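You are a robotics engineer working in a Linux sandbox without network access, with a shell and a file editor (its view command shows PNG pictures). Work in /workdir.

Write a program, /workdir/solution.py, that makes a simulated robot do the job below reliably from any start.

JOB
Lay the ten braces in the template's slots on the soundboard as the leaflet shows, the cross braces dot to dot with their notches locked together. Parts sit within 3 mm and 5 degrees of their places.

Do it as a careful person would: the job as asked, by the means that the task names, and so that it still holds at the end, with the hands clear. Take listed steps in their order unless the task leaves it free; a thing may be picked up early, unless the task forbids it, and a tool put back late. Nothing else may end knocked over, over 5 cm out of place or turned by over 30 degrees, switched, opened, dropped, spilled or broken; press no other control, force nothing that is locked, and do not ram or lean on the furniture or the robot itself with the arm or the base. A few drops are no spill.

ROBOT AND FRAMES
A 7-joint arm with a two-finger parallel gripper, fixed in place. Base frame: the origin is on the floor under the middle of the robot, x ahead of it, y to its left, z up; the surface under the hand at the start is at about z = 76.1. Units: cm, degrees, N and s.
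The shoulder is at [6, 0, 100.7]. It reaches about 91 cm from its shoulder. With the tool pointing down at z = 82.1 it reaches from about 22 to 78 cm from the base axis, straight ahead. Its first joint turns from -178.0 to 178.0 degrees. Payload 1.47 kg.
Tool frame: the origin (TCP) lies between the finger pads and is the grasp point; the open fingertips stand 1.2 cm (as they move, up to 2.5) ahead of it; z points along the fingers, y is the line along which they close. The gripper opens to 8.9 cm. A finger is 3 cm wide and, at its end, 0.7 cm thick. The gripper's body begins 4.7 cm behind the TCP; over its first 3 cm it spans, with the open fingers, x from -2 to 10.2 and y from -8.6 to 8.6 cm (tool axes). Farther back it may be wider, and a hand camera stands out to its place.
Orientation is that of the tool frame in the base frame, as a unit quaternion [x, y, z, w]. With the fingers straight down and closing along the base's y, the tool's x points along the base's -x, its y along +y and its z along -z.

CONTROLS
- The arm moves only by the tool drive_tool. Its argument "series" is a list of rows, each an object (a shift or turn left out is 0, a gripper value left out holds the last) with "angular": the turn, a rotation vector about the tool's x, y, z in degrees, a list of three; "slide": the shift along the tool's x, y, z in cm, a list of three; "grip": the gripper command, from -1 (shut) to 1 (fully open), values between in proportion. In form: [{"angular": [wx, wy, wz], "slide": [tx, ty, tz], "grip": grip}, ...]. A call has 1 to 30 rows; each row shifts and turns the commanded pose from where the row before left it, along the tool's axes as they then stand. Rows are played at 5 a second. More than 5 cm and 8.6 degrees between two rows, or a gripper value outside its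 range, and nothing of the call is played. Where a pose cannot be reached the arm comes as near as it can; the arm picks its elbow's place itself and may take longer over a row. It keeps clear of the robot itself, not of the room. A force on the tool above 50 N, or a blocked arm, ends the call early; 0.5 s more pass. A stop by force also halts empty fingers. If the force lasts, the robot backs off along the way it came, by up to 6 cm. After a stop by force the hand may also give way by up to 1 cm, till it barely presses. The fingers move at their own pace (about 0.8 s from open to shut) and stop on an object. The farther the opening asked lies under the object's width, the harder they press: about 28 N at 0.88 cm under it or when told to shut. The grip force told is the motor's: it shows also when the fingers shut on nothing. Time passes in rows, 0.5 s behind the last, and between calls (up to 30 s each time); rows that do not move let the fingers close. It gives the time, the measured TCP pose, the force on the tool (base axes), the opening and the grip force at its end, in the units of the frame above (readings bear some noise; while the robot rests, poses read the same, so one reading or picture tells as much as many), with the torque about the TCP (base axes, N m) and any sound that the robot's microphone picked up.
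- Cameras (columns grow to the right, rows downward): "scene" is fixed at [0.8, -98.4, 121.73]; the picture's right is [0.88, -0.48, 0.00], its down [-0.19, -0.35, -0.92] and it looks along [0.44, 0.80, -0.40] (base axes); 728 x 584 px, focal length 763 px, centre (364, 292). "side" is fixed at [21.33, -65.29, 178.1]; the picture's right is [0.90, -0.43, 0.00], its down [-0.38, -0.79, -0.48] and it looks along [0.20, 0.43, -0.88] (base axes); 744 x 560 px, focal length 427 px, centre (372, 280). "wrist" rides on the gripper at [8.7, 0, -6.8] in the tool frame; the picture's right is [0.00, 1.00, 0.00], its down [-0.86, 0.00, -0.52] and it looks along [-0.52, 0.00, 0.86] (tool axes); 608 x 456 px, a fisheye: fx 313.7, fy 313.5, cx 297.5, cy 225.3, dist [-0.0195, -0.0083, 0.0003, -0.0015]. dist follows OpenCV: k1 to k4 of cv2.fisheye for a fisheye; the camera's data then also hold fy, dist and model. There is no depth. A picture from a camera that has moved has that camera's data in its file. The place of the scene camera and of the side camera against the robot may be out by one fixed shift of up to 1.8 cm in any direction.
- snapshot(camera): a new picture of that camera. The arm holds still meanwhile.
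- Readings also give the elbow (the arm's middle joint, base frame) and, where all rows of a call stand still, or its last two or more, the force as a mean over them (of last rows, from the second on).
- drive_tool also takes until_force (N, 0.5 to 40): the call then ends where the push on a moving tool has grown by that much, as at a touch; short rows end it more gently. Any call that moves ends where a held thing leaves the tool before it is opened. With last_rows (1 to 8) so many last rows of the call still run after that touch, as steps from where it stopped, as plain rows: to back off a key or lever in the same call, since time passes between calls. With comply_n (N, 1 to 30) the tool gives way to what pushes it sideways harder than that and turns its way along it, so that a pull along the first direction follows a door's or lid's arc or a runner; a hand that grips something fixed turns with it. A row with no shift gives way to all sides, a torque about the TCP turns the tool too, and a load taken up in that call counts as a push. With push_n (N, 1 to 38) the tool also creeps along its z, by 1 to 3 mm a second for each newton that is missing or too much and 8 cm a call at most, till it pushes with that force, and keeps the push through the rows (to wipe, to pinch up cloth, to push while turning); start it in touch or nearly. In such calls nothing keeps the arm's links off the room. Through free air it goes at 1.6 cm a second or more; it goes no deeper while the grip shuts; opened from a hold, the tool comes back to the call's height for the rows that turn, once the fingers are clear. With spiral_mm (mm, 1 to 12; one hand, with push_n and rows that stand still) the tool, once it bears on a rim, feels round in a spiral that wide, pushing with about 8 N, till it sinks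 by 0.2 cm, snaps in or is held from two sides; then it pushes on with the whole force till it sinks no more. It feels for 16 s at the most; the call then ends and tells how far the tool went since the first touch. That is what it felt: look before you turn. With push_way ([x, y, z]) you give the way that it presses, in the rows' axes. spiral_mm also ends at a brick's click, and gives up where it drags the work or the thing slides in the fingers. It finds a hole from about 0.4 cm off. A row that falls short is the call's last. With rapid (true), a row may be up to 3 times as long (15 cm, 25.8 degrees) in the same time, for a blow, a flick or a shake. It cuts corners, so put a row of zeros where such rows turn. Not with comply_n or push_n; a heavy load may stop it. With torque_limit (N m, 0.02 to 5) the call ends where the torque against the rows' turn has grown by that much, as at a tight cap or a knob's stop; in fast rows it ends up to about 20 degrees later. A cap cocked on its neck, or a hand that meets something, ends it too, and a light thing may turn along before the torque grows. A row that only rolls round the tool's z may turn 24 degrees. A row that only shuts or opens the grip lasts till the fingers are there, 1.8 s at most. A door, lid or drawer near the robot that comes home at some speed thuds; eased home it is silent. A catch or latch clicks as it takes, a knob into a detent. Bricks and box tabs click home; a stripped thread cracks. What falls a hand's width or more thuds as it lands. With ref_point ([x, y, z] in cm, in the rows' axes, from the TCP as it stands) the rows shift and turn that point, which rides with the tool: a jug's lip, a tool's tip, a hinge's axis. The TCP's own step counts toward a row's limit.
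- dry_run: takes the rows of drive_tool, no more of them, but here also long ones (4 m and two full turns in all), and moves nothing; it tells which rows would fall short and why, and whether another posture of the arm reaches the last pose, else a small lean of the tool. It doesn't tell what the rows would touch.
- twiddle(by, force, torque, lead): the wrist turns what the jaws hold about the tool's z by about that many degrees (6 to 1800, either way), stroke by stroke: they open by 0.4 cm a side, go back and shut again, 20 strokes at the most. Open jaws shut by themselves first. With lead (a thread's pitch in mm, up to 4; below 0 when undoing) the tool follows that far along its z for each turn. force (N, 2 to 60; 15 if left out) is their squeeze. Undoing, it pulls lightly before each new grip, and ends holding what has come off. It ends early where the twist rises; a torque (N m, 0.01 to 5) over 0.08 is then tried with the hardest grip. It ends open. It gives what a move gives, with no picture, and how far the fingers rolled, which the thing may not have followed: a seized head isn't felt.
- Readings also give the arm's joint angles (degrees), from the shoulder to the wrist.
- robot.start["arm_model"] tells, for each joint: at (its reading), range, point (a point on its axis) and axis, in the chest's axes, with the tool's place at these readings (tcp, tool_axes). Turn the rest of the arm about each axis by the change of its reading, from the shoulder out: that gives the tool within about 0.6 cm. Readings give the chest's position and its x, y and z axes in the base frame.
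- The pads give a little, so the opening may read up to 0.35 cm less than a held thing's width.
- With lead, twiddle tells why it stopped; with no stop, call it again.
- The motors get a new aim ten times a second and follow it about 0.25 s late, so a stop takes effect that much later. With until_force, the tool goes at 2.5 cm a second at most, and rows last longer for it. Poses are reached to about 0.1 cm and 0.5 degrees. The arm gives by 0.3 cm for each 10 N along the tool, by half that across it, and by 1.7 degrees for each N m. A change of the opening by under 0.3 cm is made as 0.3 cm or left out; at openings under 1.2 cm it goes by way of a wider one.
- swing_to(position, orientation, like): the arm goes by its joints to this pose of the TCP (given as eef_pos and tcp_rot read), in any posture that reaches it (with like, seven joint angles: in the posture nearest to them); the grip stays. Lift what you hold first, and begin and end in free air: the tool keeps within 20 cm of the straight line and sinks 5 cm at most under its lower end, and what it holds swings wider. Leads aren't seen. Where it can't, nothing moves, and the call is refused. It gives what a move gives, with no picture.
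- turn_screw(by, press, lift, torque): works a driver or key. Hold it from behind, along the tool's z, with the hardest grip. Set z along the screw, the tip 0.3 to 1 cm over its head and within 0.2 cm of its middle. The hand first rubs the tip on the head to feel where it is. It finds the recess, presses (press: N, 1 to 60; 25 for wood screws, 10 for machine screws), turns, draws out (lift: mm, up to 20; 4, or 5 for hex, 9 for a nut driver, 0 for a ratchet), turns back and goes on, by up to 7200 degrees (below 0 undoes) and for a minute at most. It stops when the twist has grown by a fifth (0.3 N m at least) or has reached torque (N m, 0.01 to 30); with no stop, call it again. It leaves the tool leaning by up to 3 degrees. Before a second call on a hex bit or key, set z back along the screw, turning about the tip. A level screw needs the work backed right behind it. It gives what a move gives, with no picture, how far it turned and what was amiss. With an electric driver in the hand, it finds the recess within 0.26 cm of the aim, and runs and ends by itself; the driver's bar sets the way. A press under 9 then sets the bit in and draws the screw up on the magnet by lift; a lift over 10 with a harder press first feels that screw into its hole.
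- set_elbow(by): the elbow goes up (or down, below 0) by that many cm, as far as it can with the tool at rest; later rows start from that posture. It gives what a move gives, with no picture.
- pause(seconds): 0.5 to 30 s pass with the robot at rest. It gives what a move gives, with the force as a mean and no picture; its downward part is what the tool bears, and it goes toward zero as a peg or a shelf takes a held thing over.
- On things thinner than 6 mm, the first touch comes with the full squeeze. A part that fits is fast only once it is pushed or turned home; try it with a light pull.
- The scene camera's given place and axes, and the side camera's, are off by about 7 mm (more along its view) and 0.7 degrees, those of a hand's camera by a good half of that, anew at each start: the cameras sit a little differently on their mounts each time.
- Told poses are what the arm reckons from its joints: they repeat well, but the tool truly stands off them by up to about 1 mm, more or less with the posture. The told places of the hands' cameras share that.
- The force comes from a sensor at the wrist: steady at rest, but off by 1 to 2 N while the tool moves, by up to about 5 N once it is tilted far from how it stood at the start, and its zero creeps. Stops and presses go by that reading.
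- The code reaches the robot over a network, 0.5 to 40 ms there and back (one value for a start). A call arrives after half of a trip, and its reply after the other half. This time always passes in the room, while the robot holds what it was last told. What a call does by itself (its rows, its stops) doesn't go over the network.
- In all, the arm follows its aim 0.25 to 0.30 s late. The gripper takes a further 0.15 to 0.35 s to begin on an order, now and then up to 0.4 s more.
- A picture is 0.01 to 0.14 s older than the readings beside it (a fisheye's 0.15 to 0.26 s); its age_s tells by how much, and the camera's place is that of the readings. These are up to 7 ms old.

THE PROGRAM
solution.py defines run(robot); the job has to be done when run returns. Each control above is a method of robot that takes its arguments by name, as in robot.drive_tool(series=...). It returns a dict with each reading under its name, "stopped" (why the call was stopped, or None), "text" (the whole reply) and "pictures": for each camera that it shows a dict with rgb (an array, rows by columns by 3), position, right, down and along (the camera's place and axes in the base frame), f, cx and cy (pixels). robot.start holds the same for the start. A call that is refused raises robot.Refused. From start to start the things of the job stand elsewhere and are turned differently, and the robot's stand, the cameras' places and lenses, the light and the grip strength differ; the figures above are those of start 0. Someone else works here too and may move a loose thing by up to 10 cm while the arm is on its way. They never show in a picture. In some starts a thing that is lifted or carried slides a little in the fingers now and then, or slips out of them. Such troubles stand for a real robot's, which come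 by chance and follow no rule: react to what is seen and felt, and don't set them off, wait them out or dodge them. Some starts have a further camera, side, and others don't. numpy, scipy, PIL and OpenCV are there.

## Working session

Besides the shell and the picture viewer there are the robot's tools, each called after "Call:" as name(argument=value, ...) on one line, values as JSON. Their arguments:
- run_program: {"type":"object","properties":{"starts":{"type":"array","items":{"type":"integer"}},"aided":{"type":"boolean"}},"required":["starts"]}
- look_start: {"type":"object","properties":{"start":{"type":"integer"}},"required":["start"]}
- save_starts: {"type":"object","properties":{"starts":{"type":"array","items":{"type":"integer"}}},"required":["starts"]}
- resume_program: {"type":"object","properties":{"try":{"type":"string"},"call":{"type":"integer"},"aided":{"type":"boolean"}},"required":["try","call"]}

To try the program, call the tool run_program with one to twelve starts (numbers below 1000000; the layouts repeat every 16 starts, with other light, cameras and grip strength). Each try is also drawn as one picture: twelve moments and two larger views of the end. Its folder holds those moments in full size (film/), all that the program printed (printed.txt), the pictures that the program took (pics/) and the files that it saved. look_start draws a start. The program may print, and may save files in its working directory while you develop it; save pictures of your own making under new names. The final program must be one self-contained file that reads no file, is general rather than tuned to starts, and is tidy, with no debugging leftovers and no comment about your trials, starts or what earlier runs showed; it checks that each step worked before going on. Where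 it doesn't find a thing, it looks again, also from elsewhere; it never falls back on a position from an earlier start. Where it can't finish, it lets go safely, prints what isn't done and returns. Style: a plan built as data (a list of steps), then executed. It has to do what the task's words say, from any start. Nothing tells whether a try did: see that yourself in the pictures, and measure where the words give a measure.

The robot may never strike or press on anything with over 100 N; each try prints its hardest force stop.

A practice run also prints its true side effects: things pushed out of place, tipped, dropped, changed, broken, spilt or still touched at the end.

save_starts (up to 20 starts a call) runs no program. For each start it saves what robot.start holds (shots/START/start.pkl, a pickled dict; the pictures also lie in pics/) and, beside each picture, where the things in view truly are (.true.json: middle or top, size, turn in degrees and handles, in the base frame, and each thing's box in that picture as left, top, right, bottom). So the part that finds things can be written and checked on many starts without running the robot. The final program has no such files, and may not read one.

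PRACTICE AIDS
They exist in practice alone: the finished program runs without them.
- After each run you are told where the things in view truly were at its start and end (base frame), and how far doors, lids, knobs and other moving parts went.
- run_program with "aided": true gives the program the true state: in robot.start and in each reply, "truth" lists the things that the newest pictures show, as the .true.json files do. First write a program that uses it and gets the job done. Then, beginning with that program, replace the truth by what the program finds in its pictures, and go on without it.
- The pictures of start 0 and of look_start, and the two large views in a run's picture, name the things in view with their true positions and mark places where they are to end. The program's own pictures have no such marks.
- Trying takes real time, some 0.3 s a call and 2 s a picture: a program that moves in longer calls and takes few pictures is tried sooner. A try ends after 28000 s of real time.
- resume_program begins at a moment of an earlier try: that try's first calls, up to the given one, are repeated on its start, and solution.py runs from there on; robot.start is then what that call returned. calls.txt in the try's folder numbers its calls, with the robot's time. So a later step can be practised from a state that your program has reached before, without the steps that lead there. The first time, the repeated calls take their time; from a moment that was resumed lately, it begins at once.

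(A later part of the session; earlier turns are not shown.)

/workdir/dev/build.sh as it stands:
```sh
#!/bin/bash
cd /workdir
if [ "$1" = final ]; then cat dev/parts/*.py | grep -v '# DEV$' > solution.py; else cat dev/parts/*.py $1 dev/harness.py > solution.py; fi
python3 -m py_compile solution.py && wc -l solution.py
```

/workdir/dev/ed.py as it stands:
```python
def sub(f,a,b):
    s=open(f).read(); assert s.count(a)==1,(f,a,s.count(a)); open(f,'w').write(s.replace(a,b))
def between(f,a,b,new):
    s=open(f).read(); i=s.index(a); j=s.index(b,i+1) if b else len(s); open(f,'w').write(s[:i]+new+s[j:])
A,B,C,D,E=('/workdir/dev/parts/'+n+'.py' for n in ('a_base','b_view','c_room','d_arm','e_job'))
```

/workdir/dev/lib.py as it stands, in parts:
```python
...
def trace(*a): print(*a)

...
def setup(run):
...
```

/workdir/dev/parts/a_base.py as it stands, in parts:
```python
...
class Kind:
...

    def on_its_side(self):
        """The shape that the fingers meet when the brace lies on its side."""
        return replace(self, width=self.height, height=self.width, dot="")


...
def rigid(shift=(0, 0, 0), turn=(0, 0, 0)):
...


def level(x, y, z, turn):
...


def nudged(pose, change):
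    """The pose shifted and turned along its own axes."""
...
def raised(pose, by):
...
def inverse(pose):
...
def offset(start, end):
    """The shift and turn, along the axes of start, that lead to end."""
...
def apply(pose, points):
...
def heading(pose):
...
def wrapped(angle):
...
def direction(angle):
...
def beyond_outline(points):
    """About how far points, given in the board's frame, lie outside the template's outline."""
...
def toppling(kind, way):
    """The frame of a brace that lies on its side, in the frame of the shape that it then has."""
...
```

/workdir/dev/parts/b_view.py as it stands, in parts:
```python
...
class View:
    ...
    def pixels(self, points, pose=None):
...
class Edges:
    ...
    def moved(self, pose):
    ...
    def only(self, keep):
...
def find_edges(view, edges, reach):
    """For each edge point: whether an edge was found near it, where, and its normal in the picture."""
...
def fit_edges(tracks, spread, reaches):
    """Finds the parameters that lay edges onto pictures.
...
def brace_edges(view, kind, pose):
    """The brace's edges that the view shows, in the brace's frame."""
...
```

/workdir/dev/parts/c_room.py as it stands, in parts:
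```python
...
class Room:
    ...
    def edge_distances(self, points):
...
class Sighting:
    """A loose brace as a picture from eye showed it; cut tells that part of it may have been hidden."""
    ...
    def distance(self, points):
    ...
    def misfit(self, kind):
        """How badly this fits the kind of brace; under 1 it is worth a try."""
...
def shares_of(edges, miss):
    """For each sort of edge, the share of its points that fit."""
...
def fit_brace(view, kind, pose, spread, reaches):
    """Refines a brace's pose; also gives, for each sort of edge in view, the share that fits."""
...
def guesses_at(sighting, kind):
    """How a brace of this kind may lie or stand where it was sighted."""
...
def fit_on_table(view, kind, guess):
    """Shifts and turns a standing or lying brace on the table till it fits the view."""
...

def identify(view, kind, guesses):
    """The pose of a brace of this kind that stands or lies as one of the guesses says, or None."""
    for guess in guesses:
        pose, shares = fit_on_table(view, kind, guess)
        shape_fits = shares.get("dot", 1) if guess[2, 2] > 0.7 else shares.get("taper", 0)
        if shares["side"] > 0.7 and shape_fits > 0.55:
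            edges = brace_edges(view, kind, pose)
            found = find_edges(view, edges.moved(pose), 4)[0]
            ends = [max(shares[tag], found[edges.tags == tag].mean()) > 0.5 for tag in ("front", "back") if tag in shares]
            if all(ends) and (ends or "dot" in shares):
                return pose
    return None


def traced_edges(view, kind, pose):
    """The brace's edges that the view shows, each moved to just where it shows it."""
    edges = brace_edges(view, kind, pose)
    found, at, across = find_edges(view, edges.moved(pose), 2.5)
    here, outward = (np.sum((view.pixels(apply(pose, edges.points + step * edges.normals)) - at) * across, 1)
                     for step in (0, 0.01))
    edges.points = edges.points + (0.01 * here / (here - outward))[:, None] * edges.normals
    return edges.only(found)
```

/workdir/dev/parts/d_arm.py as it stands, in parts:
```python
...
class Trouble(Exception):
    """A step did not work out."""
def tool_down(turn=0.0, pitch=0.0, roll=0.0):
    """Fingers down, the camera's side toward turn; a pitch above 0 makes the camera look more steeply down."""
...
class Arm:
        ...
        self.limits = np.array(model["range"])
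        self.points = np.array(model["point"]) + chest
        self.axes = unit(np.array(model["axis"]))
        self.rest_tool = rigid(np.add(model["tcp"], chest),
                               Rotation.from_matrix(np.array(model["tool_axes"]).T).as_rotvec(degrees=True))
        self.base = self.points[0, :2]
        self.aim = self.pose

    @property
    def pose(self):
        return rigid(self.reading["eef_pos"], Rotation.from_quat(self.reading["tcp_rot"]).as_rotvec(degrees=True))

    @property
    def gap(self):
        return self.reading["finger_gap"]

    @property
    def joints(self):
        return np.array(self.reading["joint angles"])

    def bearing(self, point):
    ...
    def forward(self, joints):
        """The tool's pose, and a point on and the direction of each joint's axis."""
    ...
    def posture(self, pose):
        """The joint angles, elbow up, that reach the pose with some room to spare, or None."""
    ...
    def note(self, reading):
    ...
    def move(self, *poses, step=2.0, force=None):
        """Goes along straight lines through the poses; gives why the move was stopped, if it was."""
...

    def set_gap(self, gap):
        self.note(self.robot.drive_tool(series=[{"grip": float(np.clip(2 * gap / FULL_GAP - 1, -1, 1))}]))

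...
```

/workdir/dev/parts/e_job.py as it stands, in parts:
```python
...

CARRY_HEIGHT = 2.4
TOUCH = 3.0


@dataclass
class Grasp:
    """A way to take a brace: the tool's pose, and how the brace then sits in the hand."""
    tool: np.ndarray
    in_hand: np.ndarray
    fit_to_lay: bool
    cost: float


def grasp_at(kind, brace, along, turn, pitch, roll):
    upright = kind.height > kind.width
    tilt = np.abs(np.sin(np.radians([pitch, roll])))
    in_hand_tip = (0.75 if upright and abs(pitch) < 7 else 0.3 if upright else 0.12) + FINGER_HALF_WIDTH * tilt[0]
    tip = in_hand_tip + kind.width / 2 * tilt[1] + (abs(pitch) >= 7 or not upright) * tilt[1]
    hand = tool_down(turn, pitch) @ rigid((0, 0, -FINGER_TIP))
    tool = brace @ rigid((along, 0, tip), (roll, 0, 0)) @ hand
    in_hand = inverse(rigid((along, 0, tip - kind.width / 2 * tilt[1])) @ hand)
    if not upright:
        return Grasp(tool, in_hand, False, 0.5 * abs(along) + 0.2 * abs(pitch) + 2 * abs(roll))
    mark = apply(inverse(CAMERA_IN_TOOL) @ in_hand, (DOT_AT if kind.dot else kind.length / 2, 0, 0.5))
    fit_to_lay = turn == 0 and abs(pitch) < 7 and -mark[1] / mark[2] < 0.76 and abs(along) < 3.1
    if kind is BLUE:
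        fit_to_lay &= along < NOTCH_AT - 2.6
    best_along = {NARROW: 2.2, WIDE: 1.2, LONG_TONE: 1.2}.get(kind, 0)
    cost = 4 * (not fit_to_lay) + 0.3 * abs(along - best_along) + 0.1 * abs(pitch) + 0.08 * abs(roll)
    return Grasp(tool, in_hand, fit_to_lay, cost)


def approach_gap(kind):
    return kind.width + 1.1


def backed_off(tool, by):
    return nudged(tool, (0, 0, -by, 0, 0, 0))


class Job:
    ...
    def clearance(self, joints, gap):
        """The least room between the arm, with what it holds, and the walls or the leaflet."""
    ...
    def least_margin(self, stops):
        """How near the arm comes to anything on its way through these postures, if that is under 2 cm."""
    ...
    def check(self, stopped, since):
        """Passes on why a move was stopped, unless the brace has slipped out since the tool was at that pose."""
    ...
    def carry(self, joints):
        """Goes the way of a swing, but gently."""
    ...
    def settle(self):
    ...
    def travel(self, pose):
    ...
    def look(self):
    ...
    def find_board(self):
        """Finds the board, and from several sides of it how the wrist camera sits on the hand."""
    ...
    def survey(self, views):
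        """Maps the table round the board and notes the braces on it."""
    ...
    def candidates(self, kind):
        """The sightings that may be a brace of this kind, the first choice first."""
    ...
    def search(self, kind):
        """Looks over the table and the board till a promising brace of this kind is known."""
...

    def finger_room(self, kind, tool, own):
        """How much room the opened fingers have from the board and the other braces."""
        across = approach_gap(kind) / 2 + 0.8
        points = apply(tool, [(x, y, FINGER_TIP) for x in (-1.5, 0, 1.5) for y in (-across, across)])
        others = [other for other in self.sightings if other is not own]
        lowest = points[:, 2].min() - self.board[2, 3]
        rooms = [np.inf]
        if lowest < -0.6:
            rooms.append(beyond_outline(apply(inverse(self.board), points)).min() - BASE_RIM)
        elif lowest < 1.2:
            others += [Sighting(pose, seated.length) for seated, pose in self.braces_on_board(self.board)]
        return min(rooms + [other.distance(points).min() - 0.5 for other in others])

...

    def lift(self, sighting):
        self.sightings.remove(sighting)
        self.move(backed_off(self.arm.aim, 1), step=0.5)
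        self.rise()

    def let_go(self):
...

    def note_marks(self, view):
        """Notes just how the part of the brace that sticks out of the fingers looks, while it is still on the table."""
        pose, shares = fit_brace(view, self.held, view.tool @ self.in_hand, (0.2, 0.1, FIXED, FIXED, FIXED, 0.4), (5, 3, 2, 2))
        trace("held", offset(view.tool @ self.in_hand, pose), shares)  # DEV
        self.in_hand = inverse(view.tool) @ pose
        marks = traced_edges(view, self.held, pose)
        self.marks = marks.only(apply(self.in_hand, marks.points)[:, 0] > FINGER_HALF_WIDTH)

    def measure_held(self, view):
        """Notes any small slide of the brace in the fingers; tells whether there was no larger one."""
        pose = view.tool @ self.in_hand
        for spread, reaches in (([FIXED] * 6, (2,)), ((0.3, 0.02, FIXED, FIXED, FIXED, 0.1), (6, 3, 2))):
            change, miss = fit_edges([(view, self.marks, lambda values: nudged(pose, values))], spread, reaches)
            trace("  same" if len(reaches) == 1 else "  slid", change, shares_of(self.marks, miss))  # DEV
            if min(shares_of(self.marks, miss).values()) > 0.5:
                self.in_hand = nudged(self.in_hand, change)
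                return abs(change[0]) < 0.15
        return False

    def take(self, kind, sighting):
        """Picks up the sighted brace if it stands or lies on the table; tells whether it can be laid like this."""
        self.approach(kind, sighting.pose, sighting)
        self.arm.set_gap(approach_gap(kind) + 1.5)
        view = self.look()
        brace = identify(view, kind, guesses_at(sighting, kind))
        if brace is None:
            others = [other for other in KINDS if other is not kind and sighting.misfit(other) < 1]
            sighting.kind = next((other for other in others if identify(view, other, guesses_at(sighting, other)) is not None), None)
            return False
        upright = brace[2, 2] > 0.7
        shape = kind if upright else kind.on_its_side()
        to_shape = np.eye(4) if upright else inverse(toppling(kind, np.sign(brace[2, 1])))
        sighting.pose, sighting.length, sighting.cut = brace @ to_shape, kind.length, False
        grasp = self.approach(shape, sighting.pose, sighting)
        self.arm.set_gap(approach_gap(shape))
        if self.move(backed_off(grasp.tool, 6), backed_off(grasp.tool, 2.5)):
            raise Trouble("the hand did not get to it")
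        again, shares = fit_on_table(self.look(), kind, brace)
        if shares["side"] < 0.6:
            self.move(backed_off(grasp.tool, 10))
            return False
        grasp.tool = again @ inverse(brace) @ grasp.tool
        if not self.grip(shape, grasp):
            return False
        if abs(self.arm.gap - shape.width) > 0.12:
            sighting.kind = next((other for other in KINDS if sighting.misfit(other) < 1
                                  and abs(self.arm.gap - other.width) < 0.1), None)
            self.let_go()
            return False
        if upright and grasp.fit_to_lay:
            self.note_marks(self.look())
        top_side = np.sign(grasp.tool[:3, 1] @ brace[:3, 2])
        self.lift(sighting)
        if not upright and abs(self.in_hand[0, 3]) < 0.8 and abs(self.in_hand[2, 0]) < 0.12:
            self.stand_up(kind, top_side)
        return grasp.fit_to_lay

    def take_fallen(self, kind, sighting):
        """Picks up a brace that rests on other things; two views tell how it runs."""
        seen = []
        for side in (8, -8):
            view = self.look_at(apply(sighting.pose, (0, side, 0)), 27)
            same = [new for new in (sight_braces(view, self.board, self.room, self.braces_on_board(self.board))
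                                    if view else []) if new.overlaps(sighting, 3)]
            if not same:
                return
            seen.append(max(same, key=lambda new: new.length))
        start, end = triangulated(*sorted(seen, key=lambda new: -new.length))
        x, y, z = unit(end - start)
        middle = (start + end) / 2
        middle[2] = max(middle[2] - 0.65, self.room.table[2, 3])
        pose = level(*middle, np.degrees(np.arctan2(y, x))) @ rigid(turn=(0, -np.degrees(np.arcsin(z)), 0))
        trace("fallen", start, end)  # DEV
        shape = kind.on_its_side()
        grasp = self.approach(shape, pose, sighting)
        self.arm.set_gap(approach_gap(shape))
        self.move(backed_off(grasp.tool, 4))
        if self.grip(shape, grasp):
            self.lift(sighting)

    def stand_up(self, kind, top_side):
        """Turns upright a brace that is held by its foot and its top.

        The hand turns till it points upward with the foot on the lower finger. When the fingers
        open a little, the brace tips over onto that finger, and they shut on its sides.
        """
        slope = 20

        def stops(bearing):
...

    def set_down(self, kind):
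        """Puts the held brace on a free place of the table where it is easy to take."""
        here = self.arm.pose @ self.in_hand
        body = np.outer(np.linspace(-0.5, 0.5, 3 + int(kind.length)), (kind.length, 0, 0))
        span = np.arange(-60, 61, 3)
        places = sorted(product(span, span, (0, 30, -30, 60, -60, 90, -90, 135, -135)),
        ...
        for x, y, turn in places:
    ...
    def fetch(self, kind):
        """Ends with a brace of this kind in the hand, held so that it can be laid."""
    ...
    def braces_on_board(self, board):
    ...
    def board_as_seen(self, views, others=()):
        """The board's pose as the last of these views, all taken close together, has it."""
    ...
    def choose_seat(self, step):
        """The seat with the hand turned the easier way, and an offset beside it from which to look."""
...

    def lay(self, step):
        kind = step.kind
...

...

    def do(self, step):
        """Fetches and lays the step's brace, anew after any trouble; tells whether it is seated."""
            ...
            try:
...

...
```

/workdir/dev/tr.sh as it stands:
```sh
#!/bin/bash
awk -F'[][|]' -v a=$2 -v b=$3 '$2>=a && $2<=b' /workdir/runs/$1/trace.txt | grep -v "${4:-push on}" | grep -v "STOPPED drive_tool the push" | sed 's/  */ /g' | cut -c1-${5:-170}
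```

```bash
cd /workdir && cat > solution.py <<'E'
def run(robot):
    s = robot.start
    print(s["eef_pos"], s["ft_force"], s["wrist_torque"], s["time_s"])
    for k in range(2):
        r = robot.drive_tool(series=[{}, {}], push_n=5, spiral_mm=2)
        print([l for l in r["text"].splitlines() if "since" in l or "mean" in l], r["stopped"])
        r = robot.pause(seconds=0.5)
        print(r["eef_pos"], r["tcp_rot"], r["ft_force"], r["wrist_torque"], r["time_s"])
        robot.snapshot(camera="wrist")
    robot.drive_tool(series=[{"grip": -0.6}])
    robot.drive_tool(series=[{"slide": [0, 0, -1]}] * 4)
    robot.snapshot(camera="wrist")
E
```

```text
(no output)
```

Call:
resume_program(try="017_start0", call=64, aided=true)

```text
start 0: the program ran to its end; ended at 131 s after 9 calls; force stops 0; side effects: none; picture: runs/019_start0/film.png
truly, at the start (base frame, cm): red-dotted cross brace middle [46.1, 29.1, 74.8], turned -7.0 degrees; blue-dotted cross brace middle [37.8, 22.1, 74.8], turned 10.0 degrees; long tone bar middle [45.5, 45.5, 74.7], turned 54.0 degrees; short tone bar middle [57.5, -46.6, 74.7], turned -170.0 degrees; wide transverse brace middle [35.1, -35.6, 74.8], turned -7.0 degrees; narrow transverse brace middle [70.9, -33.5, 74.7], turned 26.0 degrees; finger brace middle [40.3, -56.9, 74.7], turned 50.0 degrees; finger brace middle [25.9, -41.3, 74.7], turned 145.0 degrees; finger brace middle [39.9, -50.9, 74.7], turned 95.0 degrees; finger brace middle [30.3, -30.3, 74.7], turned -36.0 degrees; leaflet middle [75.8, 1.8, 87.3], turned -77.0 degrees
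truly, at the end (base frame, cm): red-dotted cross brace middle [39.2, -4.3, 76.9], turned -45.0 degrees; blue-dotted cross brace middle [43.7, -4.3, 76.9], turned -135.0 degrees; long tone bar middle [45.5, 45.5, 74.7], turned 54.0 degrees; short tone bar middle [57.5, -46.6, 74.7], turned -170.0 degrees; wide transverse brace middle [35.1, -35.6, 74.8], turned -7.0 degrees; narrow transverse brace middle [70.9, -33.5, 74.7], turned 26.0 degrees; finger brace middle [40.3, -56.9, 74.7], turned 50.0 degrees; finger brace middle [25.9, -41.3, 74.7], turned 145.0 degrees; finger brace middle [39.9, -50.9, 74.7], turned 95.0 degrees; finger brace middle [30.3, -30.3, 74.7], turned -36.0 degrees; leaflet middle [75.8, 1.8, 87.3], turned -77.0 degrees
[43.91, -4.2, 80.08] [-0.4, -0.4, -0.3] [0.06, -0.07, 0.0] 103.1
['mean force: [-0.41, -0.39, 4.41]', 'the tool went since the first touch: [0.04, 0.09, -0.03]'] None
[43.97, -4.08, 79.39] [-0.377, 0.926, -0.005, 0.003] [-2.6, -2.6, 5.6] [0.08, -0.05, 0.3] 121.8
['mean force: [-0.18, -0.61, 4.86]', 'the tool went since the first touch: [-0.14, -0.13, -0.01]'] stopped in row 2: it sank and bears again, or is held from two sides; the commanded pose is now the measured one
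[43.82, -4.21, 79.4] [-0.379, 0.926, -0.006, 0.007] [0.0, -0.8, 0.1] [0.08, -0.09, 0.26] 128.8
```

Call:
resume_program(try="017_start6", call=44, aided=true)

```text
start 6: the program ran to its end; ended at 104 s after 9 calls; force stops 0; side effects: none; picture: runs/020_start6/film.png
truly, at the start (base frame, cm): red-dotted cross brace middle [21.6, 62.7, 74.8], turned 40.0 degrees; blue-dotted cross brace middle [16.6, 67.0, 74.8], turned -133.0 degrees; long tone bar middle [4.9, 73.1, 74.7], turned -72.0 degrees; short tone bar middle [76.1, -2.0, 74.7], turned -159.0 degrees; wide transverse brace middle [78.0, 32.3, 74.8], turned -128.0 degrees; narrow transverse brace middle [69.9, 14.5, 74.7], turned 41.0 degrees; finger brace middle [31.0, 24.3, 74.7], turned -72.0 degrees; finger brace middle [56.5, 16.4, 74.7], turned -153.0 degrees; finger brace middle [53.3, 2.8, 74.7], turned -59.0 degrees; finger brace middle [67.0, 29.5, 74.7], turned -123.0 degrees
truly, at the end (base frame, cm): red-dotted cross brace middle [37.7, 38.9, 76.9], turned 0.0 degrees; blue-dotted cross brace middle [16.6, 67.0, 74.8], turned -133.0 degrees; long tone bar middle [4.9, 73.1, 74.7], turned -72.0 degrees; short tone bar middle [76.1, -2.0, 74.7], turned -159.0 degrees; wide transverse brace middle [78.0, 32.3, 74.8], turned -128.0 degrees; narrow transverse brace middle [69.9, 14.5, 74.7], turned 41.0 degrees; finger brace middle [31.0, 24.3, 74.7], turned -72.0 degrees; finger brace middle [56.5, 16.4, 74.7], turned -153.0 degrees; finger brace middle [53.3, 2.8, 74.7], turned -59.0 degrees; finger brace middle [67.0, 29.5, 74.7], turned -123.0 degrees; leaflet middle [68.5, 62.6, 87.3], turned -41.0 degrees
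[37.87, 38.93, 79.61] [-0.1, -0.3, 1.0] [0.02, -0.11, -0.02] 71.5
['mean force: [0.65, -0.69, 4.79]', 'the tool went since the first touch: [-0.24, -0.13, -0.25]'] stopped in row 2: it sank and bears again, or is held from two sides; the commanded pose is now the measured one
[37.67, 38.82, 79.21] [1.0, 0.003, -0.009, -0.017] [0.2, 0.5, 0.4] [0.04, 0.02, -0.11] 82.0
['mean force: [0.48, -0.89, 5.11]', 'the tool went since the first touch: [-0.01, 0.01, -0.01]'] None
[37.68, 38.86, 79.2] [1.0, 0.007, -0.005, -0.015] [-0.7, -3.4, 7.6] [-0.06, 0.03, -0.45] 100.2
```

Call:
resume_program(try="017_start15", call=51, aided=true)

```text
start 15: the program ran to its end; ended at 116 s after 9 calls; force stops 0; side effects: none; picture: runs/021_start15/film.png
truly, at the start (base frame, cm): red-dotted cross brace middle [36.9, 23.7, 74.8], turned 177.0 degrees; blue-dotted cross brace middle [44.2, 33.4, 74.8], turned 1.0 degrees; long tone bar middle [58.7, 40.4, 74.7], turned 6.0 degrees; short tone bar middle [44.8, -52.0, 74.7], turned -46.0 degrees; wide transverse brace middle [48.0, -31.3, 74.8], turned 9.0 degrees; narrow transverse brace middle [57.0, -55.1, 74.7], turned -80.0 degrees; finger brace middle [71.2, -37.9, 74.7], turned -140.0 degrees; finger brace middle [31.1, -52.0, 74.7], turned 62.0 degrees; finger brace middle [53.7, -39.3, 74.7], turned 72.0 degrees; finger brace middle [25.1, -25.1, 74.7], turned -14.0 degrees
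truly, at the end (base frame, cm): red-dotted cross brace middle [39.2, -4.3, 76.9], turned -45.0 degrees; blue-dotted cross brace middle [44.2, 33.4, 74.8], turned 1.0 degrees; long tone bar middle [58.7, 40.4, 74.7], turned 6.0 degrees; short tone bar middle [44.8, -52.0, 74.7], turned -46.0 degrees; wide transverse brace middle [48.0, -31.3, 74.8], turned 9.0 degrees; narrow transverse brace middle [57.0, -55.1, 74.7], turned -80.0 degrees; finger brace middle [71.2, -37.9, 74.7], turned -140.0 degrees; finger brace middle [31.1, -52.0, 74.7], turned 62.0 degrees; finger brace middle [53.7, -39.3, 74.7], turned 72.0 degrees; finger brace middle [25.1, -25.1, 74.7], turned -14.0 degrees; leaflet middle [75.4, -9.5, 87.3], turned -105.0 degrees
[39.13, -4.27, 79.58] [0.2, 0.1, 0.4] [-0.02, 0.05, 0.01] 84.1
['mean force: [1.03, 0.38, 4.9]', 'the tool went since the first touch: [-0.11, 0.05, -0.44]'] stopped in row 2: it sank and bears again, or is held from two sides; the commanded pose is now the measured one
[39.12, -4.2, 79.13] [0.923, -0.384, 0.003, -0.003] [0.5, 0.4, 0.3] [-0.01, 0.03, 0.04] 95.1
['mean force: [0.71, -0.41, 5.05]', 'the tool went since the first touch: [0.01, 0.01, -0.01]'] None
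[39.13, -4.18, 79.12] [0.922, -0.387, 0.001, 0.002] [4.0, 2.6, 3.3] [0.2, 0.07, 0.43] 113.2
```

```bash
cd /workdir && cat > /tmp/v.py <<'E'
import glob,re,numpy as np,collections
np.set_printoptions(suppress=True,linewidth=200,precision=2)
R=collections.defaultdict(list)
for d in sorted(glob.glob('/workdir/runs/017_start*')):
    for l in open(d+'/trace.txt'):
        if '] verify' in l:
            e=np.array([float(x) for x in l.split('[')[3].split(']')[0].split()]); R[l.split()[2]].append(np.r_[e[[1,4,2,5]],(e[0]+e[3])/2,float(l.split()[-1])])
for k,v in R.items(): print(k,len(v),'min',np.min(v,0),'max',np.max(v,0))
E
python3 /tmp/v.py; grep -c "fell short" runs/017_start*/trace.txt; dev/tr.sh 017_start1 455 492 "board seen\|same" 170 | head -30
```

```text
red-dotted 8 min [-0.33 -0.29  0.15  0.15 -0.06  0.38] max [-0.04 -0.03  0.75  0.62  0.03  1.  ]
blue-dotted 7 min [-0.05 -0.04  0.23  0.09 -0.03  0.96] max [0.05 0.07 0.35 0.2  0.05 0.99]
long 7 min [-0.07 -0.07  0.21  0.27  0.02  1.  ] max [0.05 0.03 0.3  0.36 0.08 1.  ]
short 7 min [-0.09 -0.2   0.18  0.34  0.01  0.99] max [ 0.09 -0.01  0.38  0.54  0.15  1.  ]
finger 27 min [-0.07 -0.06  0.14  0.12 -0.13  0.9 ] max [0.08 0.06 0.37 0.3  0.12 1.  ]
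wide 6 min [-0.08 -0.12  0.17  0.17 -0.08  0.98] max [0.06 0.06 0.39 0.35 0.06 1.  ]
narrow 6 min [-0.18 -0.12  0.2   0.23 -0.13  0.98] max [0.04 0.04 0.52 0.39 0.08 1.  ]
runs/017_start0/trace.txt:0
runs/017_start1/trace.txt:0
runs/017_start12/trace.txt:0
runs/017_start15/trace.txt:0
runs/017_start3/trace.txt:0
runs/017_start4/trace.txt:0
runs/017_start5/trace.txt:0
runs/017_start6/trace.txt:0
[458|136] seated [-0.044 0.021 0.152 0. 0.005 -0.277] {back:1.00 front:1.00 side:1.00}
[458|136] ===== narrow transverse brace 598.3
[458|136] grasp 0.02 True [-2.2 0. -3.22 0. 0. 0. ] [ -0. -0. -180.] [ -0.549 22.753 0. 123.045 0.001 34.199 12.386]
[462|137] identify narrow transverse brace True [53.185 0.066 73.822] 166.77 {back:1.00 front:1.00 side:1.00}
[462|137] grasp 0.03 True [-2.2 0. -3.22 0. 0. 0. ] [ 0. -0. -180.] [ -0.514 22.588 0. 123.314 0.001 34.096 12.714]
[465|138] identify narrow transverse brace True [53.119 0.058 73.823] 166.72 {back:0.00 foot:1.00 front:0.00 side:1.00}
[467|138] closed None 0.91 [ 0.01 0. -0.027 -0.013 -0.114 -0.064] [-0.2, -0.1, -0.3]
[468|139] held [ 0.012 -0.032 0.001 0. 0. -0.193] {back:0.20 foot:1.00 front:1.00 side:0.92}
[471|139] STOPPED drive_tool stopped in row 5: the held thing left the tool; the commanded pose is now the measured one
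[471|139] TROUBLE it slipped out of the fingers
[475|140] sightings 0 (53.2,5.5,180 L14.4)
[475|140] grasp 0.01 True [-2.2 0. -3.22 0. 0. 0. ] [ -0. -0. -180.] [ 6.371 23.111 0. 122.462 0.001 34.425 6.511]
[479|141] identify narrow transverse brace True [53.171 5.474 73.822] 179.86 {back:1.00 front:1.00 side:1.00}
[479|141] grasp 0.01 True [-2.2 0. -3.22 0. 0. 0. ] [ 0. 0. -180.] [ 6.319 23.083 0. 122.507 0.001 34.408 6.456]
[482|142] identify narrow transverse brace True [53.086 5.467 73.823] 179.86 {back:0.00 foot:1.00 front:1.00 side:1.00}
[484|142] closed None 0.91 [-0.016 -0.038 0.023 -0. 0. 0.088] [-0.2, 0.3, -0.3]
[485|143] held [-0.025 -0.043 0.001 0. 0. 0.005] {back:0.00 foot:1.00 front:1.00 side:0.98}
```

```bash
cd /workdir && cat > /tmp/e.py <<'E'
exec(open('/workdir/dev/ed.py').read())
between(C,"def traced_edges",None,'''def traced_edges(view, edges, pose):
    """Those of the edges that the view shows, each moved to just where it shows it."""
    found, at, across = find_edges(view, edges.moved(pose), 2.5)
    here, outward = (np.sum((view.pixels(apply(pose, edges.points + step * edges.normals)) - at) * across, 1)
                     for step in (0, 0.01))
    return replace(edges, points=edges.points + (0.01 * here / (here - outward))[:, None] * edges.normals).only(found)


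''')
between(E,"    def note_marks","    def measure_held",'''    def note_marks(self, view):
        """Notes just how the part of the brace that sticks out of the fingers looks, while it is still on the table."""
        pose = view.tool @ self.in_hand
        edges = brace_edges(view, self.held, pose)
        edges = edges.only(apply(self.in_hand, edges.points)[:, 0] > FINGER_HALF_WIDTH)
        change, miss = fit_edges([(view, edges, lambda values: nudged(pose, values))],
                                 (0.2, 0.1, FIXED, FIXED, FIXED, 0.2), (5, 3, 2, 2))
        trace("held", change, shares_of(edges, miss))  # DEV
        self.in_hand = nudged(self.in_hand, change)
        self.marks = traced_edges(view, edges, view.tool @ self.in_hand)

''')
sub(D,"    def set_gap(self, gap):",'''    def feel_for_opening(self):
        """Presses down lightly and feels round in a small spiral till the tool sinks."""
        down = -self.aim[2, :3]
        stopped = self.note(self.robot.drive_tool(series=STILL, push_n=5, spiral_mm=2, push_way=down.tolist()))
        self.aim = self.pose
        return stopped

    def set_gap(self, gap):''')
between(E,"    def lay(self, step):","    def do(self, step):",'''    def line_up(self, seat, hover, first_view):
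        """Brings the held brace to just over its seat by sight; gives the board's pose as seen from there."""
        for corrections_left in (3, 2, 1, 0):
            view = self.look()
            if not self.measure_held(view):
                raise Trouble("it has slid in the fingers")
            board = self.board_as_seen([first_view, view])
            error = offset(board @ seat, view.tool @ self.in_hand)
            trace("hover error", error)  # DEV
            at_ends = abs(error[1]) + abs(np.radians(error[5])) * self.held.length / 2
            if abs(error[0]) < 0.06 and at_ends < 0.07 or not corrections_left:
                return board
            wanted = raised(board @ seat, hover) @ inverse(self.in_hand)
            self.move(wanted @ inverse(view.tool) @ self.arm.aim, step=0.5, force=5)

    def put_in(self, seat):
        """Lowers the lined-up brace till it bears; tells whether that is on the slot's floor."""
        def height():
            return offset(self.board @ seat, self.arm.pose @ self.in_hand)[2]

        self.move(raised(self.arm.aim, -height() - 0.3), step=0.1, force=TOUCH)
        trace("DOWN", self.held.name, 0, offset(self.board @ seat, self.arm.pose @ self.in_hand), self.arm.reading["ft_force"])  # DEV
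        for _ in range(2):
            if height() > 0.09:
                since = self.arm.pose
                self.check(self.arm.feel_for_opening(), since)
                trace("spiral", offset(self.board @ seat, self.arm.pose @ self.in_hand), self.arm.reading["ft_force"])  # DEV
        return height() < 0.15

    def lay(self, step):
        kind = step.kind
        seat, beside = self.choose_seat(step)
        hover = kind.height / 2 + 1.1 if kind is BLUE else SLOT_DEPTH + 0.4
        self.travel(self.board @ seat @ beside @ inverse(self.in_hand))
        first_view = self.look()
        board = self.board_as_seen([first_view])
        self.move(raised(board @ seat, SLOT_DEPTH + CARRY_HEIGHT) @ inverse(self.in_hand))
        for _ in range(2):
            self.move(raised(board @ seat, hover) @ inverse(self.in_hand), step=0.5, force=5)
            board = self.line_up(seat, hover, first_view)
            if self.put_in(seat):
                break
            self.move(raised(self.arm.aim, hover + 0.3), step=0.5)
        else:
            raise Trouble("it did not go into its slot")
        self.let_go()
        self.move(backed_off(self.arm.aim, 3.2))
        view = self.look()
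        board = self.board_as_seen([view], [(kind, board @ seat)])
        pose, shares = fit_brace(view, kind, board @ seat, (0.3, 0.3, 0.01, FIXED, FIXED, 1), (5, 3, 2, 2))
        trace("seated", offset(board @ seat, pose), shares)  # DEV
        if shares["side"] < 0.6 or np.abs(offset(board @ seat, pose)[:2]).max() > 0.3:
            self.lost_at = pose[:3, 3]
            raise Trouble("it did not stay in its slot")
        self.seated[step] = inverse(board) @ pose

''')
E
python3 /tmp/e.py; cat > /tmp/v.py <<'E'
exec(open('/workdir/dev/lib.py').read())
L,B,me=setup('017_start5')
class R: start=L[0][2]
arm=Arm(R); print(arm.limits.T)
def ik(pose):
    self=arm
    bearing = self.bearing(pose[:3, 3])
    joints = np.array([bearing, 15, 0, 110, 0, 55, wrapped(bearing - heading(pose))])
    free = [0, 1, 3, 4, 5, 6]
    for _ in range(25):
        tool, points, axes = self.forward(joints)
        miss = np.r_[pose[:3, 3] - tool[:3, 3], 30 * cv2.Rodrigues(pose[:3, :3] @ tool[:3, :3].T)[0].ravel()]
        if np.abs(miss).max() < 1e-3: return joints.round(),points[5].round()
        jacobian = np.c_[np.cross(axes, tool[:3, 3] - points), 30 * axes][free].T
        step = np.degrees(np.linalg.solve(jacobian.T @ jacobian + 0.01 * np.eye(6), jacobian.T @ miss))
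        joints[free] += step / max(1, np.abs(step).max() / 25)
for r,turn in ((40,0),(50,0),(50,-30),(50,30),(60,-50)):
  print(r,turn)
  for roll in (0,45,90,111):
    print('  ',ik(rigid((6+r,0,97))@tool_down(turn,0,roll)))
E
python3 /tmp/v.py
```

```text
[[-175. -116. -175.   -3. -175.  -95. -175.]
 [ 175.  118.  175.  181.  175.  178.  175.]]
40 0
   (array([  0., -13.,   0., 130.,  -0.,  63.,   0.]), array([ 38.,   0., 122.]))
   (array([-22.,  -2.,   0., 126.,  41.,  81., -39.]), array([ 40., -14., 118.]))
   (array([-35.,  23.,   0., 119.,  62., 110., -57.]), array([ 42., -25., 103.]))
   (array([-35.,  37.,   0., 116.,  68., 124., -62.]), array([ 42., -25.,  94.]))
50 0
   (array([  0.,   6.,   0., 110.,  -0.,  65.,  -0.]), array([ 48.,   0., 122.]))
   (array([-18.,  15.,   0., 105.,  43.,  81., -34.]), array([ 50., -14., 117.]))
   (array([-29.,  36.,   0.,  99.,  69., 110., -48.]), array([ 51., -25., 103.]))
   (array([-29.,  48.,   0.,  96.,  79., 124., -51.]), array([ 51., -25.,  94.]))
50 -30
   (array([  0.,   6.,   0., 110.,  -0.,  65.,  30.]), array([ 48.,   0., 122.]))
   (array([-16.,  -0.,   0., 126.,  56.,  56., -19.]), array([ 42., -10., 116.]))
   (array([-30.,  17.,   0., 129.,  90.,  90., -56.]), array([ 40., -19., 103.]))
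   (array([-31.,  31.,   0., 126.,  98., 110., -65.]), array([ 41., -21.,  95.]))
50 30
   (array([  0.,   6.,   0., 110.,  -0.,  65., -30.]), array([ 48.,   0., 122.]))
   (array([-15.,  31.,   0.,  80.,  31., 103., -48.]), array([ 58., -14., 118.]))
   (array([-23.,  61.,   0.,  56.,  59., 135., -40.]), array([ 63., -24., 102.]))
   (array([-23.,  70.,   0.,  55.,  76., 145., -32.]), array([ 63., -24.,  92.]))
60 -50
   (array([-0., 26.,  0., 82., -0., 72., 50.]), array([ 58.,   0., 122.]))
   (array([ -7.,  10.,   0., 117.,  61.,  36.,  -3.]), array([ 48.,  -5., 115.]))
   (array([-18.,  19.,   0., 126., 117.,  72., -59.]), array([ 45., -13., 103.]))
   (array([-20.,  32.,   0., 124., 125.,  98., -69.]), array([ 45., -14.,  95.]))
```

```bash
cd /workdir && cat > /tmp/e.py <<'E'
exec(open('/workdir/dev/ed.py').read())
between(E,"CARRY_HEIGHT = 2.4","def backed_off",'''CARRY_HEIGHT = 2.4
TOUCH = 3.0
TILTS = (0, 6, -6, 12, -12, 18, -18, 23, -23)


@dataclass
class Grasp:
    """A way to take a brace: the tool's pose, the fingers' opening and how the brace then sits in the hand.

    good tells that it can then be laid or, if it lies on its side, be stood up.
    """
    tool: np.ndarray
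    gap: float
    in_hand: np.ndarray
    good: bool
    cost: float


def grasp_at(shape, brace, along, turn, pitch, roll, lean=None):
    """The grasp at that place along the brace; lean is the roll that it takes to stand up a lying one."""
    pitching, rolling = np.abs(np.sin(np.radians([pitch, roll])))
    high = shape.upright and abs(pitch) < 7
    tip = (0.75 if high else 0.3 if shape.upright else 0.12) + FINGER_HALF_WIDTH * pitching
    hand = tool_down(turn, pitch) @ rigid((0, 0, -FINGER_TIP))
    tool = brace @ rigid((along, 0, tip + (shape.width / 2 + (not high)) * rolling), (roll, 0, 0)) @ hand
    in_hand = inverse(rigid((along, 0, tip + (not high) * rolling)) @ hand)
    if not shape.upright:
        good = roll == lean and abs(along) < 0.8 and abs(pitch) < 7
        cost = 0.5 * abs(along) + 0.2 * abs(pitch) + (0 if good else 3 + 0.5 * abs(roll))
        return Grasp(tool, shape.width + (0.5 if good else 1.1), in_hand, good, cost)
    mark = apply(inverse(CAMERA_IN_TOOL) @ in_hand, (DOT_AT if shape.dot else shape.length / 2, 0, 0.5))
    good = high and turn == 0 and -mark[1] / mark[2] < 0.76 and abs(along) < 3.1
    if shape is BLUE:
        good &= along < NOTCH_AT - 2.6
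    best_along = {NARROW: 2.2, WIDE: 1.2, LONG_TONE: 1.2}.get(shape, 0)
    cost = 4 * (not good) + 0.3 * abs(along - best_along) + 0.1 * abs(pitch) + 0.08 * abs(roll)
    return Grasp(tool, shape.width + 1.1, in_hand, good, cost)


''')
sub(A,'''    def on_its_side(self):''','''    @property
    def upright(self):
        return self.height > self.width

    def on_its_side(self):''')
between(E,"    def finger_room","    def lift(self",'''    def finger_room(self, grasp, own):
        """How much room the opened fingers have from the board and the other braces."""
        across = grasp.gap / 2 + 0.8
        points = apply(grasp.tool, [(x, y, FINGER_TIP) for x in (-1.5, 0, 1.5) for y in (-across, across)])
        others = [other for other in self.sightings if other is not own]
        lowest = points[:, 2].min() - self.board[2, 3]
        rooms = [np.inf]
        if lowest < -1.0:
            rooms.append(beyond_outline(apply(inverse(self.board), points)).min() - BASE_RIM)
        elif lowest < 1.2:
            others += [Sighting(pose, seated.length) for seated, pose in self.braces_on_board(self.board)]
        return min(rooms + [other.distance(points).min() - 0.5 for other in others])

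    def plan_grasp(self, shape, brace, own=None, lean=None, tilts=TILTS):
        """The best grasp that the arm reaches clear of the room, or None."""
        flat = shape.length / 2 - shape.taper
        alongs = [along for along in (0, 0.6, 1.2, 2.2, 3, 4.5, 6, 7.5) if along <= flat - 0.6]
        alongs += [-along for along in alongs if along]
        if shape is RED:
            alongs = [along for along in alongs if abs(along - NOTCH_AT) > 1.5]
        sides = [(brace, 0), (brace, 180) if shape.dot or lean else (brace @ level(0, 0, 0, 180), 0)]
        rolls = [roll for roll in tilts if abs(roll) <= 18] + ([lean] if lean else [])
        grasps = [grasp_at(shape, pose, along, turn, pitch, roll, lean)
                  for (pose, turn), along, pitch, roll in product(sides, alongs, tilts, rolls)
                  if np.hypot(pitch, roll) < 26]
        best = None
        for grasp in sorted(grasps, key=lambda grasp: grasp.cost):
            if best and grasp.cost >= best.cost:
                break
            postures = [self.arm.posture(grasp.tool)]
            if postures[0] is None:
                continue
            postures.append(self.arm.posture(backed_off(grasp.tool, 10)))
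            if postures[1] is None:
                continue
            room = min(self.clearance(joints, grasp.gap) for joints in postures)
            fingers, twist = self.finger_room(grasp, own), abs(postures[0][6])
            grasp.cost += (2 * max(0, 2 - room) + 100 * (room < 0.3) + 6 * max(0, 0.6 - fingers) + 20 * (fingers < 0)
                           + 0.05 * max(0, twist - 135) + 0.002 * twist)
            if best is None or grasp.cost < best.cost:
                best = grasp
        return best if best and best.cost < 100 else None

    def approach(self, shape, pose, sighting, lean=None):
        """Brings the hand to 10 cm over the best grasp of the shape, which it gives."""
        grasp = self.plan_grasp(shape, pose, sighting, lean)
        if grasp is None:
            raise Trouble("the hand cannot get at it")
        trace("grasp", round(grasp.cost, 2), grasp.good, offset(DOWN, grasp.in_hand), offset(grasp.tool @ grasp.in_hand, pose)[3:], self.arm.posture(grasp.tool))  # DEV
        change = np.abs(offset(self.arm.aim, backed_off(grasp.tool, 10)))
        if change[:3].max() > 3.5 or change[3:].max() > 15:
            self.travel(backed_off(grasp.tool, 10))
        return grasp

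    def grip(self, shape, grasp):
        """Goes down to the grasp and shuts the fingers; tells whether they hold something."""
        if shape.upright:
            blocked = self.move(backed_off(grasp.tool, 2), grasp.tool, step=0.4, force=5)
        else:
            blocked = self.move(backed_off(grasp.tool, 2.2), step=0.5, force=5)
            if not blocked and self.move(backed_off(grasp.tool, -0.5), step=0.1, force=TOUCH) and not grasp.good:
                self.move(backed_off(self.arm.aim, 0.12))
        if not blocked:
            self.arm.set_gap(0)
        trace("closed", blocked, self.arm.gap, offset(grasp.tool, self.arm.pose), self.arm.reading["ft_force"])  # DEV
        if blocked or self.arm.gap < 0.45:
            self.move(backed_off(grasp.tool, 10))
            return False
        x, _, z = offset(grasp.tool, self.arm.pose)[:3]
        self.held, self.in_hand, self.marks = shape, inverse(rigid((x, 0, z))) @ grasp.in_hand, None
        return True

''')
between(E,"    def take(self","    def take_fallen",'''    def take(self, kind, sighting):
        """Picks up the sighted brace if it stands or lies on the table; tells whether it can be laid like this."""
        grasp = self.approach(kind, sighting.pose, sighting)
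        self.arm.set_gap(grasp.gap + 1.5)
        view = self.look()
        brace = identify(view, kind, sighting)
        others = [other for other in KINDS if other is not kind and sighting.misfit(other) < 1]
        if brace is None:
            sighting.kind = next((other for other in others if identify(view, other, sighting) is not None), None)
            return False
        shape, lean, sighting.pose = kind, None, brace
        if brace[2, 2] < 0.7:
            shape, way = kind.on_its_side(), np.sign(brace[2, 1])
            lean = way * np.degrees(np.arcsin((kind.width - 0.2) / (kind.height + 1)))
            sighting.pose = brace @ inverse(toppling(kind, way))
        sighting.length, sighting.cut = kind.length, False
        grasp = self.approach(shape, sighting.pose, sighting, lean)
        self.arm.set_gap(grasp.gap)
        if self.move(backed_off(grasp.tool, 6), backed_off(grasp.tool, 2.5)):
            raise Trouble("the hand did not get to it")
        again, shares = fit_on_table(self.look(), kind, brace)
        if shares["side"] < 0.6:
            self.move(backed_off(grasp.tool, 10))
            return False
        grasp.tool = again @ inverse(brace) @ grasp.tool
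        if not self.grip(shape, grasp):
            return False
        if abs(self.arm.gap - shape.width) > (0.12 if shape.upright else 0.35):
            sighting.kind = next((other for other in others if abs(self.arm.gap - other.width) < 0.1), None)
            self.let_go()
            return False
        if grasp.good and shape.upright:
            self.note_marks(self.look())
        self.lift(sighting)
        if grasp.good and not shape.upright:
            self.stand_up(kind, np.sign(grasp.tool[:3, 1] @ brace[:3, 2]))
        return grasp.good and shape.upright

''')
sub(E,"        self.arm.set_gap(approach_gap(shape))\n        self.move(backed_off(grasp.tool, 4))","        self.arm.set_gap(grasp.gap)\n        self.move(backed_off(grasp.tool, 4))")
between(E,"    def stand_up","    def set_down",'''    def way_to_roll(self, rolls):
        """Postures in which the hand takes these rolls at one free place, low over the table if that can be."""
        middle, height = self.arm.bearing(self.board[:, 3]), self.room.table[2, 3] + 22
        spots = [np.r_[self.arm.base + radius * direction(middle + aside), height]
                 for radius, aside in product((44, 50), range(-50, 51, 10))]

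        def cost(spot):
            over_board = beyond_outline(apply(inverse(self.board), spot)) < 7
            return np.linalg.norm(spot - self.arm.pose[:3, 3]) + 100 * (over_board or self.room.edge_distances(spot).min() < 10)

        for spot in sorted(spots, key=cost):
            way = [self.arm.posture(rigid(spot) @ tool_down(self.arm.bearing(spot), 0, roll)) for roll in rolls]
            if all(joints is not None for joints in way) and self.least_margin(way) >= 2:
                return way
        raise Trouble("there is no room to turn it over")

    def stand_up(self, kind, top_side):
        """Turns upright a brace that is held aslant by its foot and its top.

        The hand rolls till it points a little upward, with the foot on the lower finger. When the
        fingers open a little, the brace tips over onto that finger, and they shut on its sides.
        """
        way = self.way_to_roll(-top_side * np.array([0, 30, 60, 85, 90 + SLOPE]))
        self.travel(self.arm.forward(way[0])[0])
        for joints in way[1:]:
            self.carry(joints)
        self.settle()
        trace("up", self.arm.gap, np.degrees(np.arcsin(self.arm.pose[2, :3])), self.arm.joints)  # DEV
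        self.look()  # DEV
        self.arm.set_gap(np.hypot(kind.width, kind.height) + 0.35)
        self.arm.set_gap(0)
        trace("turned", self.arm.gap)  # DEV
        self.look()  # DEV
        if self.arm.gap < kind.width + 0.15:
            self.in_hand = self.in_hand @ rigid((0, 0, kind.width))
        for joints in way[-2::-1]:
            self.carry(joints)

''')
sub(E,"TOUCH = 3.0\n","TOUCH = 3.0\nSLOPE = 21\n")
sub(C,'''def identify(view, kind, guesses):
    """The pose of a brace of this kind that stands or lies as one of the guesses says, or None."""
    for guess in guesses:''','''def identify(view, kind, sighting):
    """The pose of the sighted brace if it is of this kind and stands or lies on the table, else None."""
    for guess in guesses_at(sighting, kind):''')
E
python3 /tmp/e.py; grep -n "approach_gap\|fit_to_lay" dev/parts/*.py
cat > dev/x_tip.py <<'E'

def tip_over(job, kind, way):
    job.fetch(kind)
    job.set_down(kind)
    job.fetch(kind)
    here = job.arm.pose @ job.in_hand
    brace = level(here[0, 3], here[1, 3], job.room.table[2, 3] + 1.0, heading(here)) @ rigid(turn=(way * 38, 0, 0))
    job.move(raised(brace @ inverse(job.in_hand), 2), brace @ inverse(job.in_hand))
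    job.held = None
    job.arm.set_gap(4.5)
    job.lost_at = here[:3, 3]
    job.move(raised(job.arm.aim, 5))

def run(robot):
    job = Job(robot)
    job.survey(job.find_board())
    sets = [((4, -1), (0, 1), (8, 1)), ((4, 1), (2, -1), (9, -1))]
    for index, way in sets[int(robot.start["eef_pos"][1] > 0)]:
        step = PLAN[index]
        trace("=====", step.kind.name, job.arm.reading["time_s"])
        try:
            tip_over(job, step.kind, way)
            job.search(step.kind)
            if step.kind is FINGER:
                job.sightings = [s for s in job.sightings if s.misfit(step.kind) > 1 or s is job.candidates(step.kind)[0]]
                job.search = lambda kind: None
            job.fetch(step.kind)
            job.lay(step)
        except Trouble as t:
            trace("TROUBLE", t)
            if job.held: job.set_down(step.kind)
        job.__dict__.pop("search", None)
E
dev/build.sh dev/x_tip.py
```

```text
1674 solution.py
```

Call:
run_program(starts=[15,1], aided=true)

```text
start 15: the program ran to its end; ended at 630 s after 442 calls; force stops 0; side effects: none; picture: runs/022_start15/film.png
truly, at the start (base frame, cm): red-dotted cross brace middle [36.9, 23.7, 74.8], turned 177.0 degrees; blue-dotted cross brace middle [44.2, 33.4, 74.8], turned 1.0 degrees; long tone bar middle [58.7, 40.4, 74.7], turned 6.0 degrees; short tone bar middle [44.8, -52.0, 74.7], turned -46.0 degrees; wide transverse brace middle [48.0, -31.3, 74.8], turned 9.0 degrees; narrow transverse brace middle [57.0, -55.1, 74.7], turned -80.0 degrees; finger brace middle [71.2, -37.9, 74.7], turned -140.0 degrees; finger brace middle [31.1, -52.0, 74.7], turned 62.0 degrees; finger brace middle [53.7, -39.3, 74.7], turned 72.0 degrees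; finger brace middle [25.1, -25.1, 74.7], turned -14.0 degrees
truly, at the end (base frame, cm): red-dotted cross brace middle [39.1, -4.2, 76.9], turned -45.0 degrees; blue-dotted cross brace middle [44.2, 33.4, 74.8], turned 1.0 degrees; long tone bar middle [58.7, 40.4, 74.7], turned 6.0 degrees; short tone bar middle [44.8, -52.0, 74.7], turned -46.0 degrees; wide transverse brace middle [48.1, -33.7, 74.6], turned 11.0 degrees; narrow transverse brace middle [57.0, -55.1, 74.7], turned -80.0 degrees; finger brace middle [71.2, -37.9, 74.7], turned -140.0 degrees; finger brace middle [31.1, -52.0, 74.7], turned 62.0 degrees; finger brace middle [33.5, -3.0, 76.8], turned -165.0 degrees; finger brace middle [25.1, -25.1, 74.7], turned -14.0 degrees; leaflet middle [75.4, -9.5, 87.3], turned -105.0 degrees

start 1: the program ran to its end; ended at 362 s after 239 calls; force stops 0; side effects: none; picture: runs/022_start1/film.png
truly, at the start (base frame, cm): red-dotted cross brace middle [12.0, 51.3, 74.8], turned 40.0 degrees; blue-dotted cross brace middle [17.6, 64.5, 74.8], turned 48.0 degrees; long tone bar middle [6.1, 71.6, 74.7], turned -51.0 degrees; short tone bar middle [74.6, 0.1, 74.7], turned -159.0 degrees; wide transverse brace middle [67.6, 23.9, 74.8], turned 54.0 degrees; narrow transverse brace middle [53.2, 0.0, 74.7], turned -13.0 degrees; finger brace middle [78.7, 22.2, 74.7], turned 8.0 degrees; finger brace middle [28.8, 21.5, 74.7], turned 31.0 degrees; finger brace middle [50.8, 10.7, 74.7], turned -155.0 degrees; finger brace middle [34.0, 14.6, 74.7], turned -51.0 degrees
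truly, at the end (base frame, cm): red-dotted cross brace middle [12.0, 51.3, 74.8], turned 40.0 degrees; blue-dotted cross brace middle [17.6, 64.5, 74.8], turned 48.0 degrees; long tone bar middle [27.6, 46.1, 76.8], turned -114.0 degrees; short tone bar middle [74.6, 0.1, 74.7], turned -159.0 degrees; wide transverse brace middle [67.6, 23.9, 74.8], turned 54.0 degrees; narrow transverse brace middle [50.2, 22.7, 76.8], turned 45.0 degrees; finger brace middle [78.7, 22.2, 74.7], turned 8.0 degrees; finger brace middle [28.8, 21.5, 74.7], turned 31.0 degrees; finger brace middle [29.2, 32.1, 76.8], turned -120.0 degrees; finger brace middle [34.0, 14.6, 74.7], turned -51.0 degrees; leaflet middle [60.1, 61.1, 87.3], turned -30.0 degrees
```

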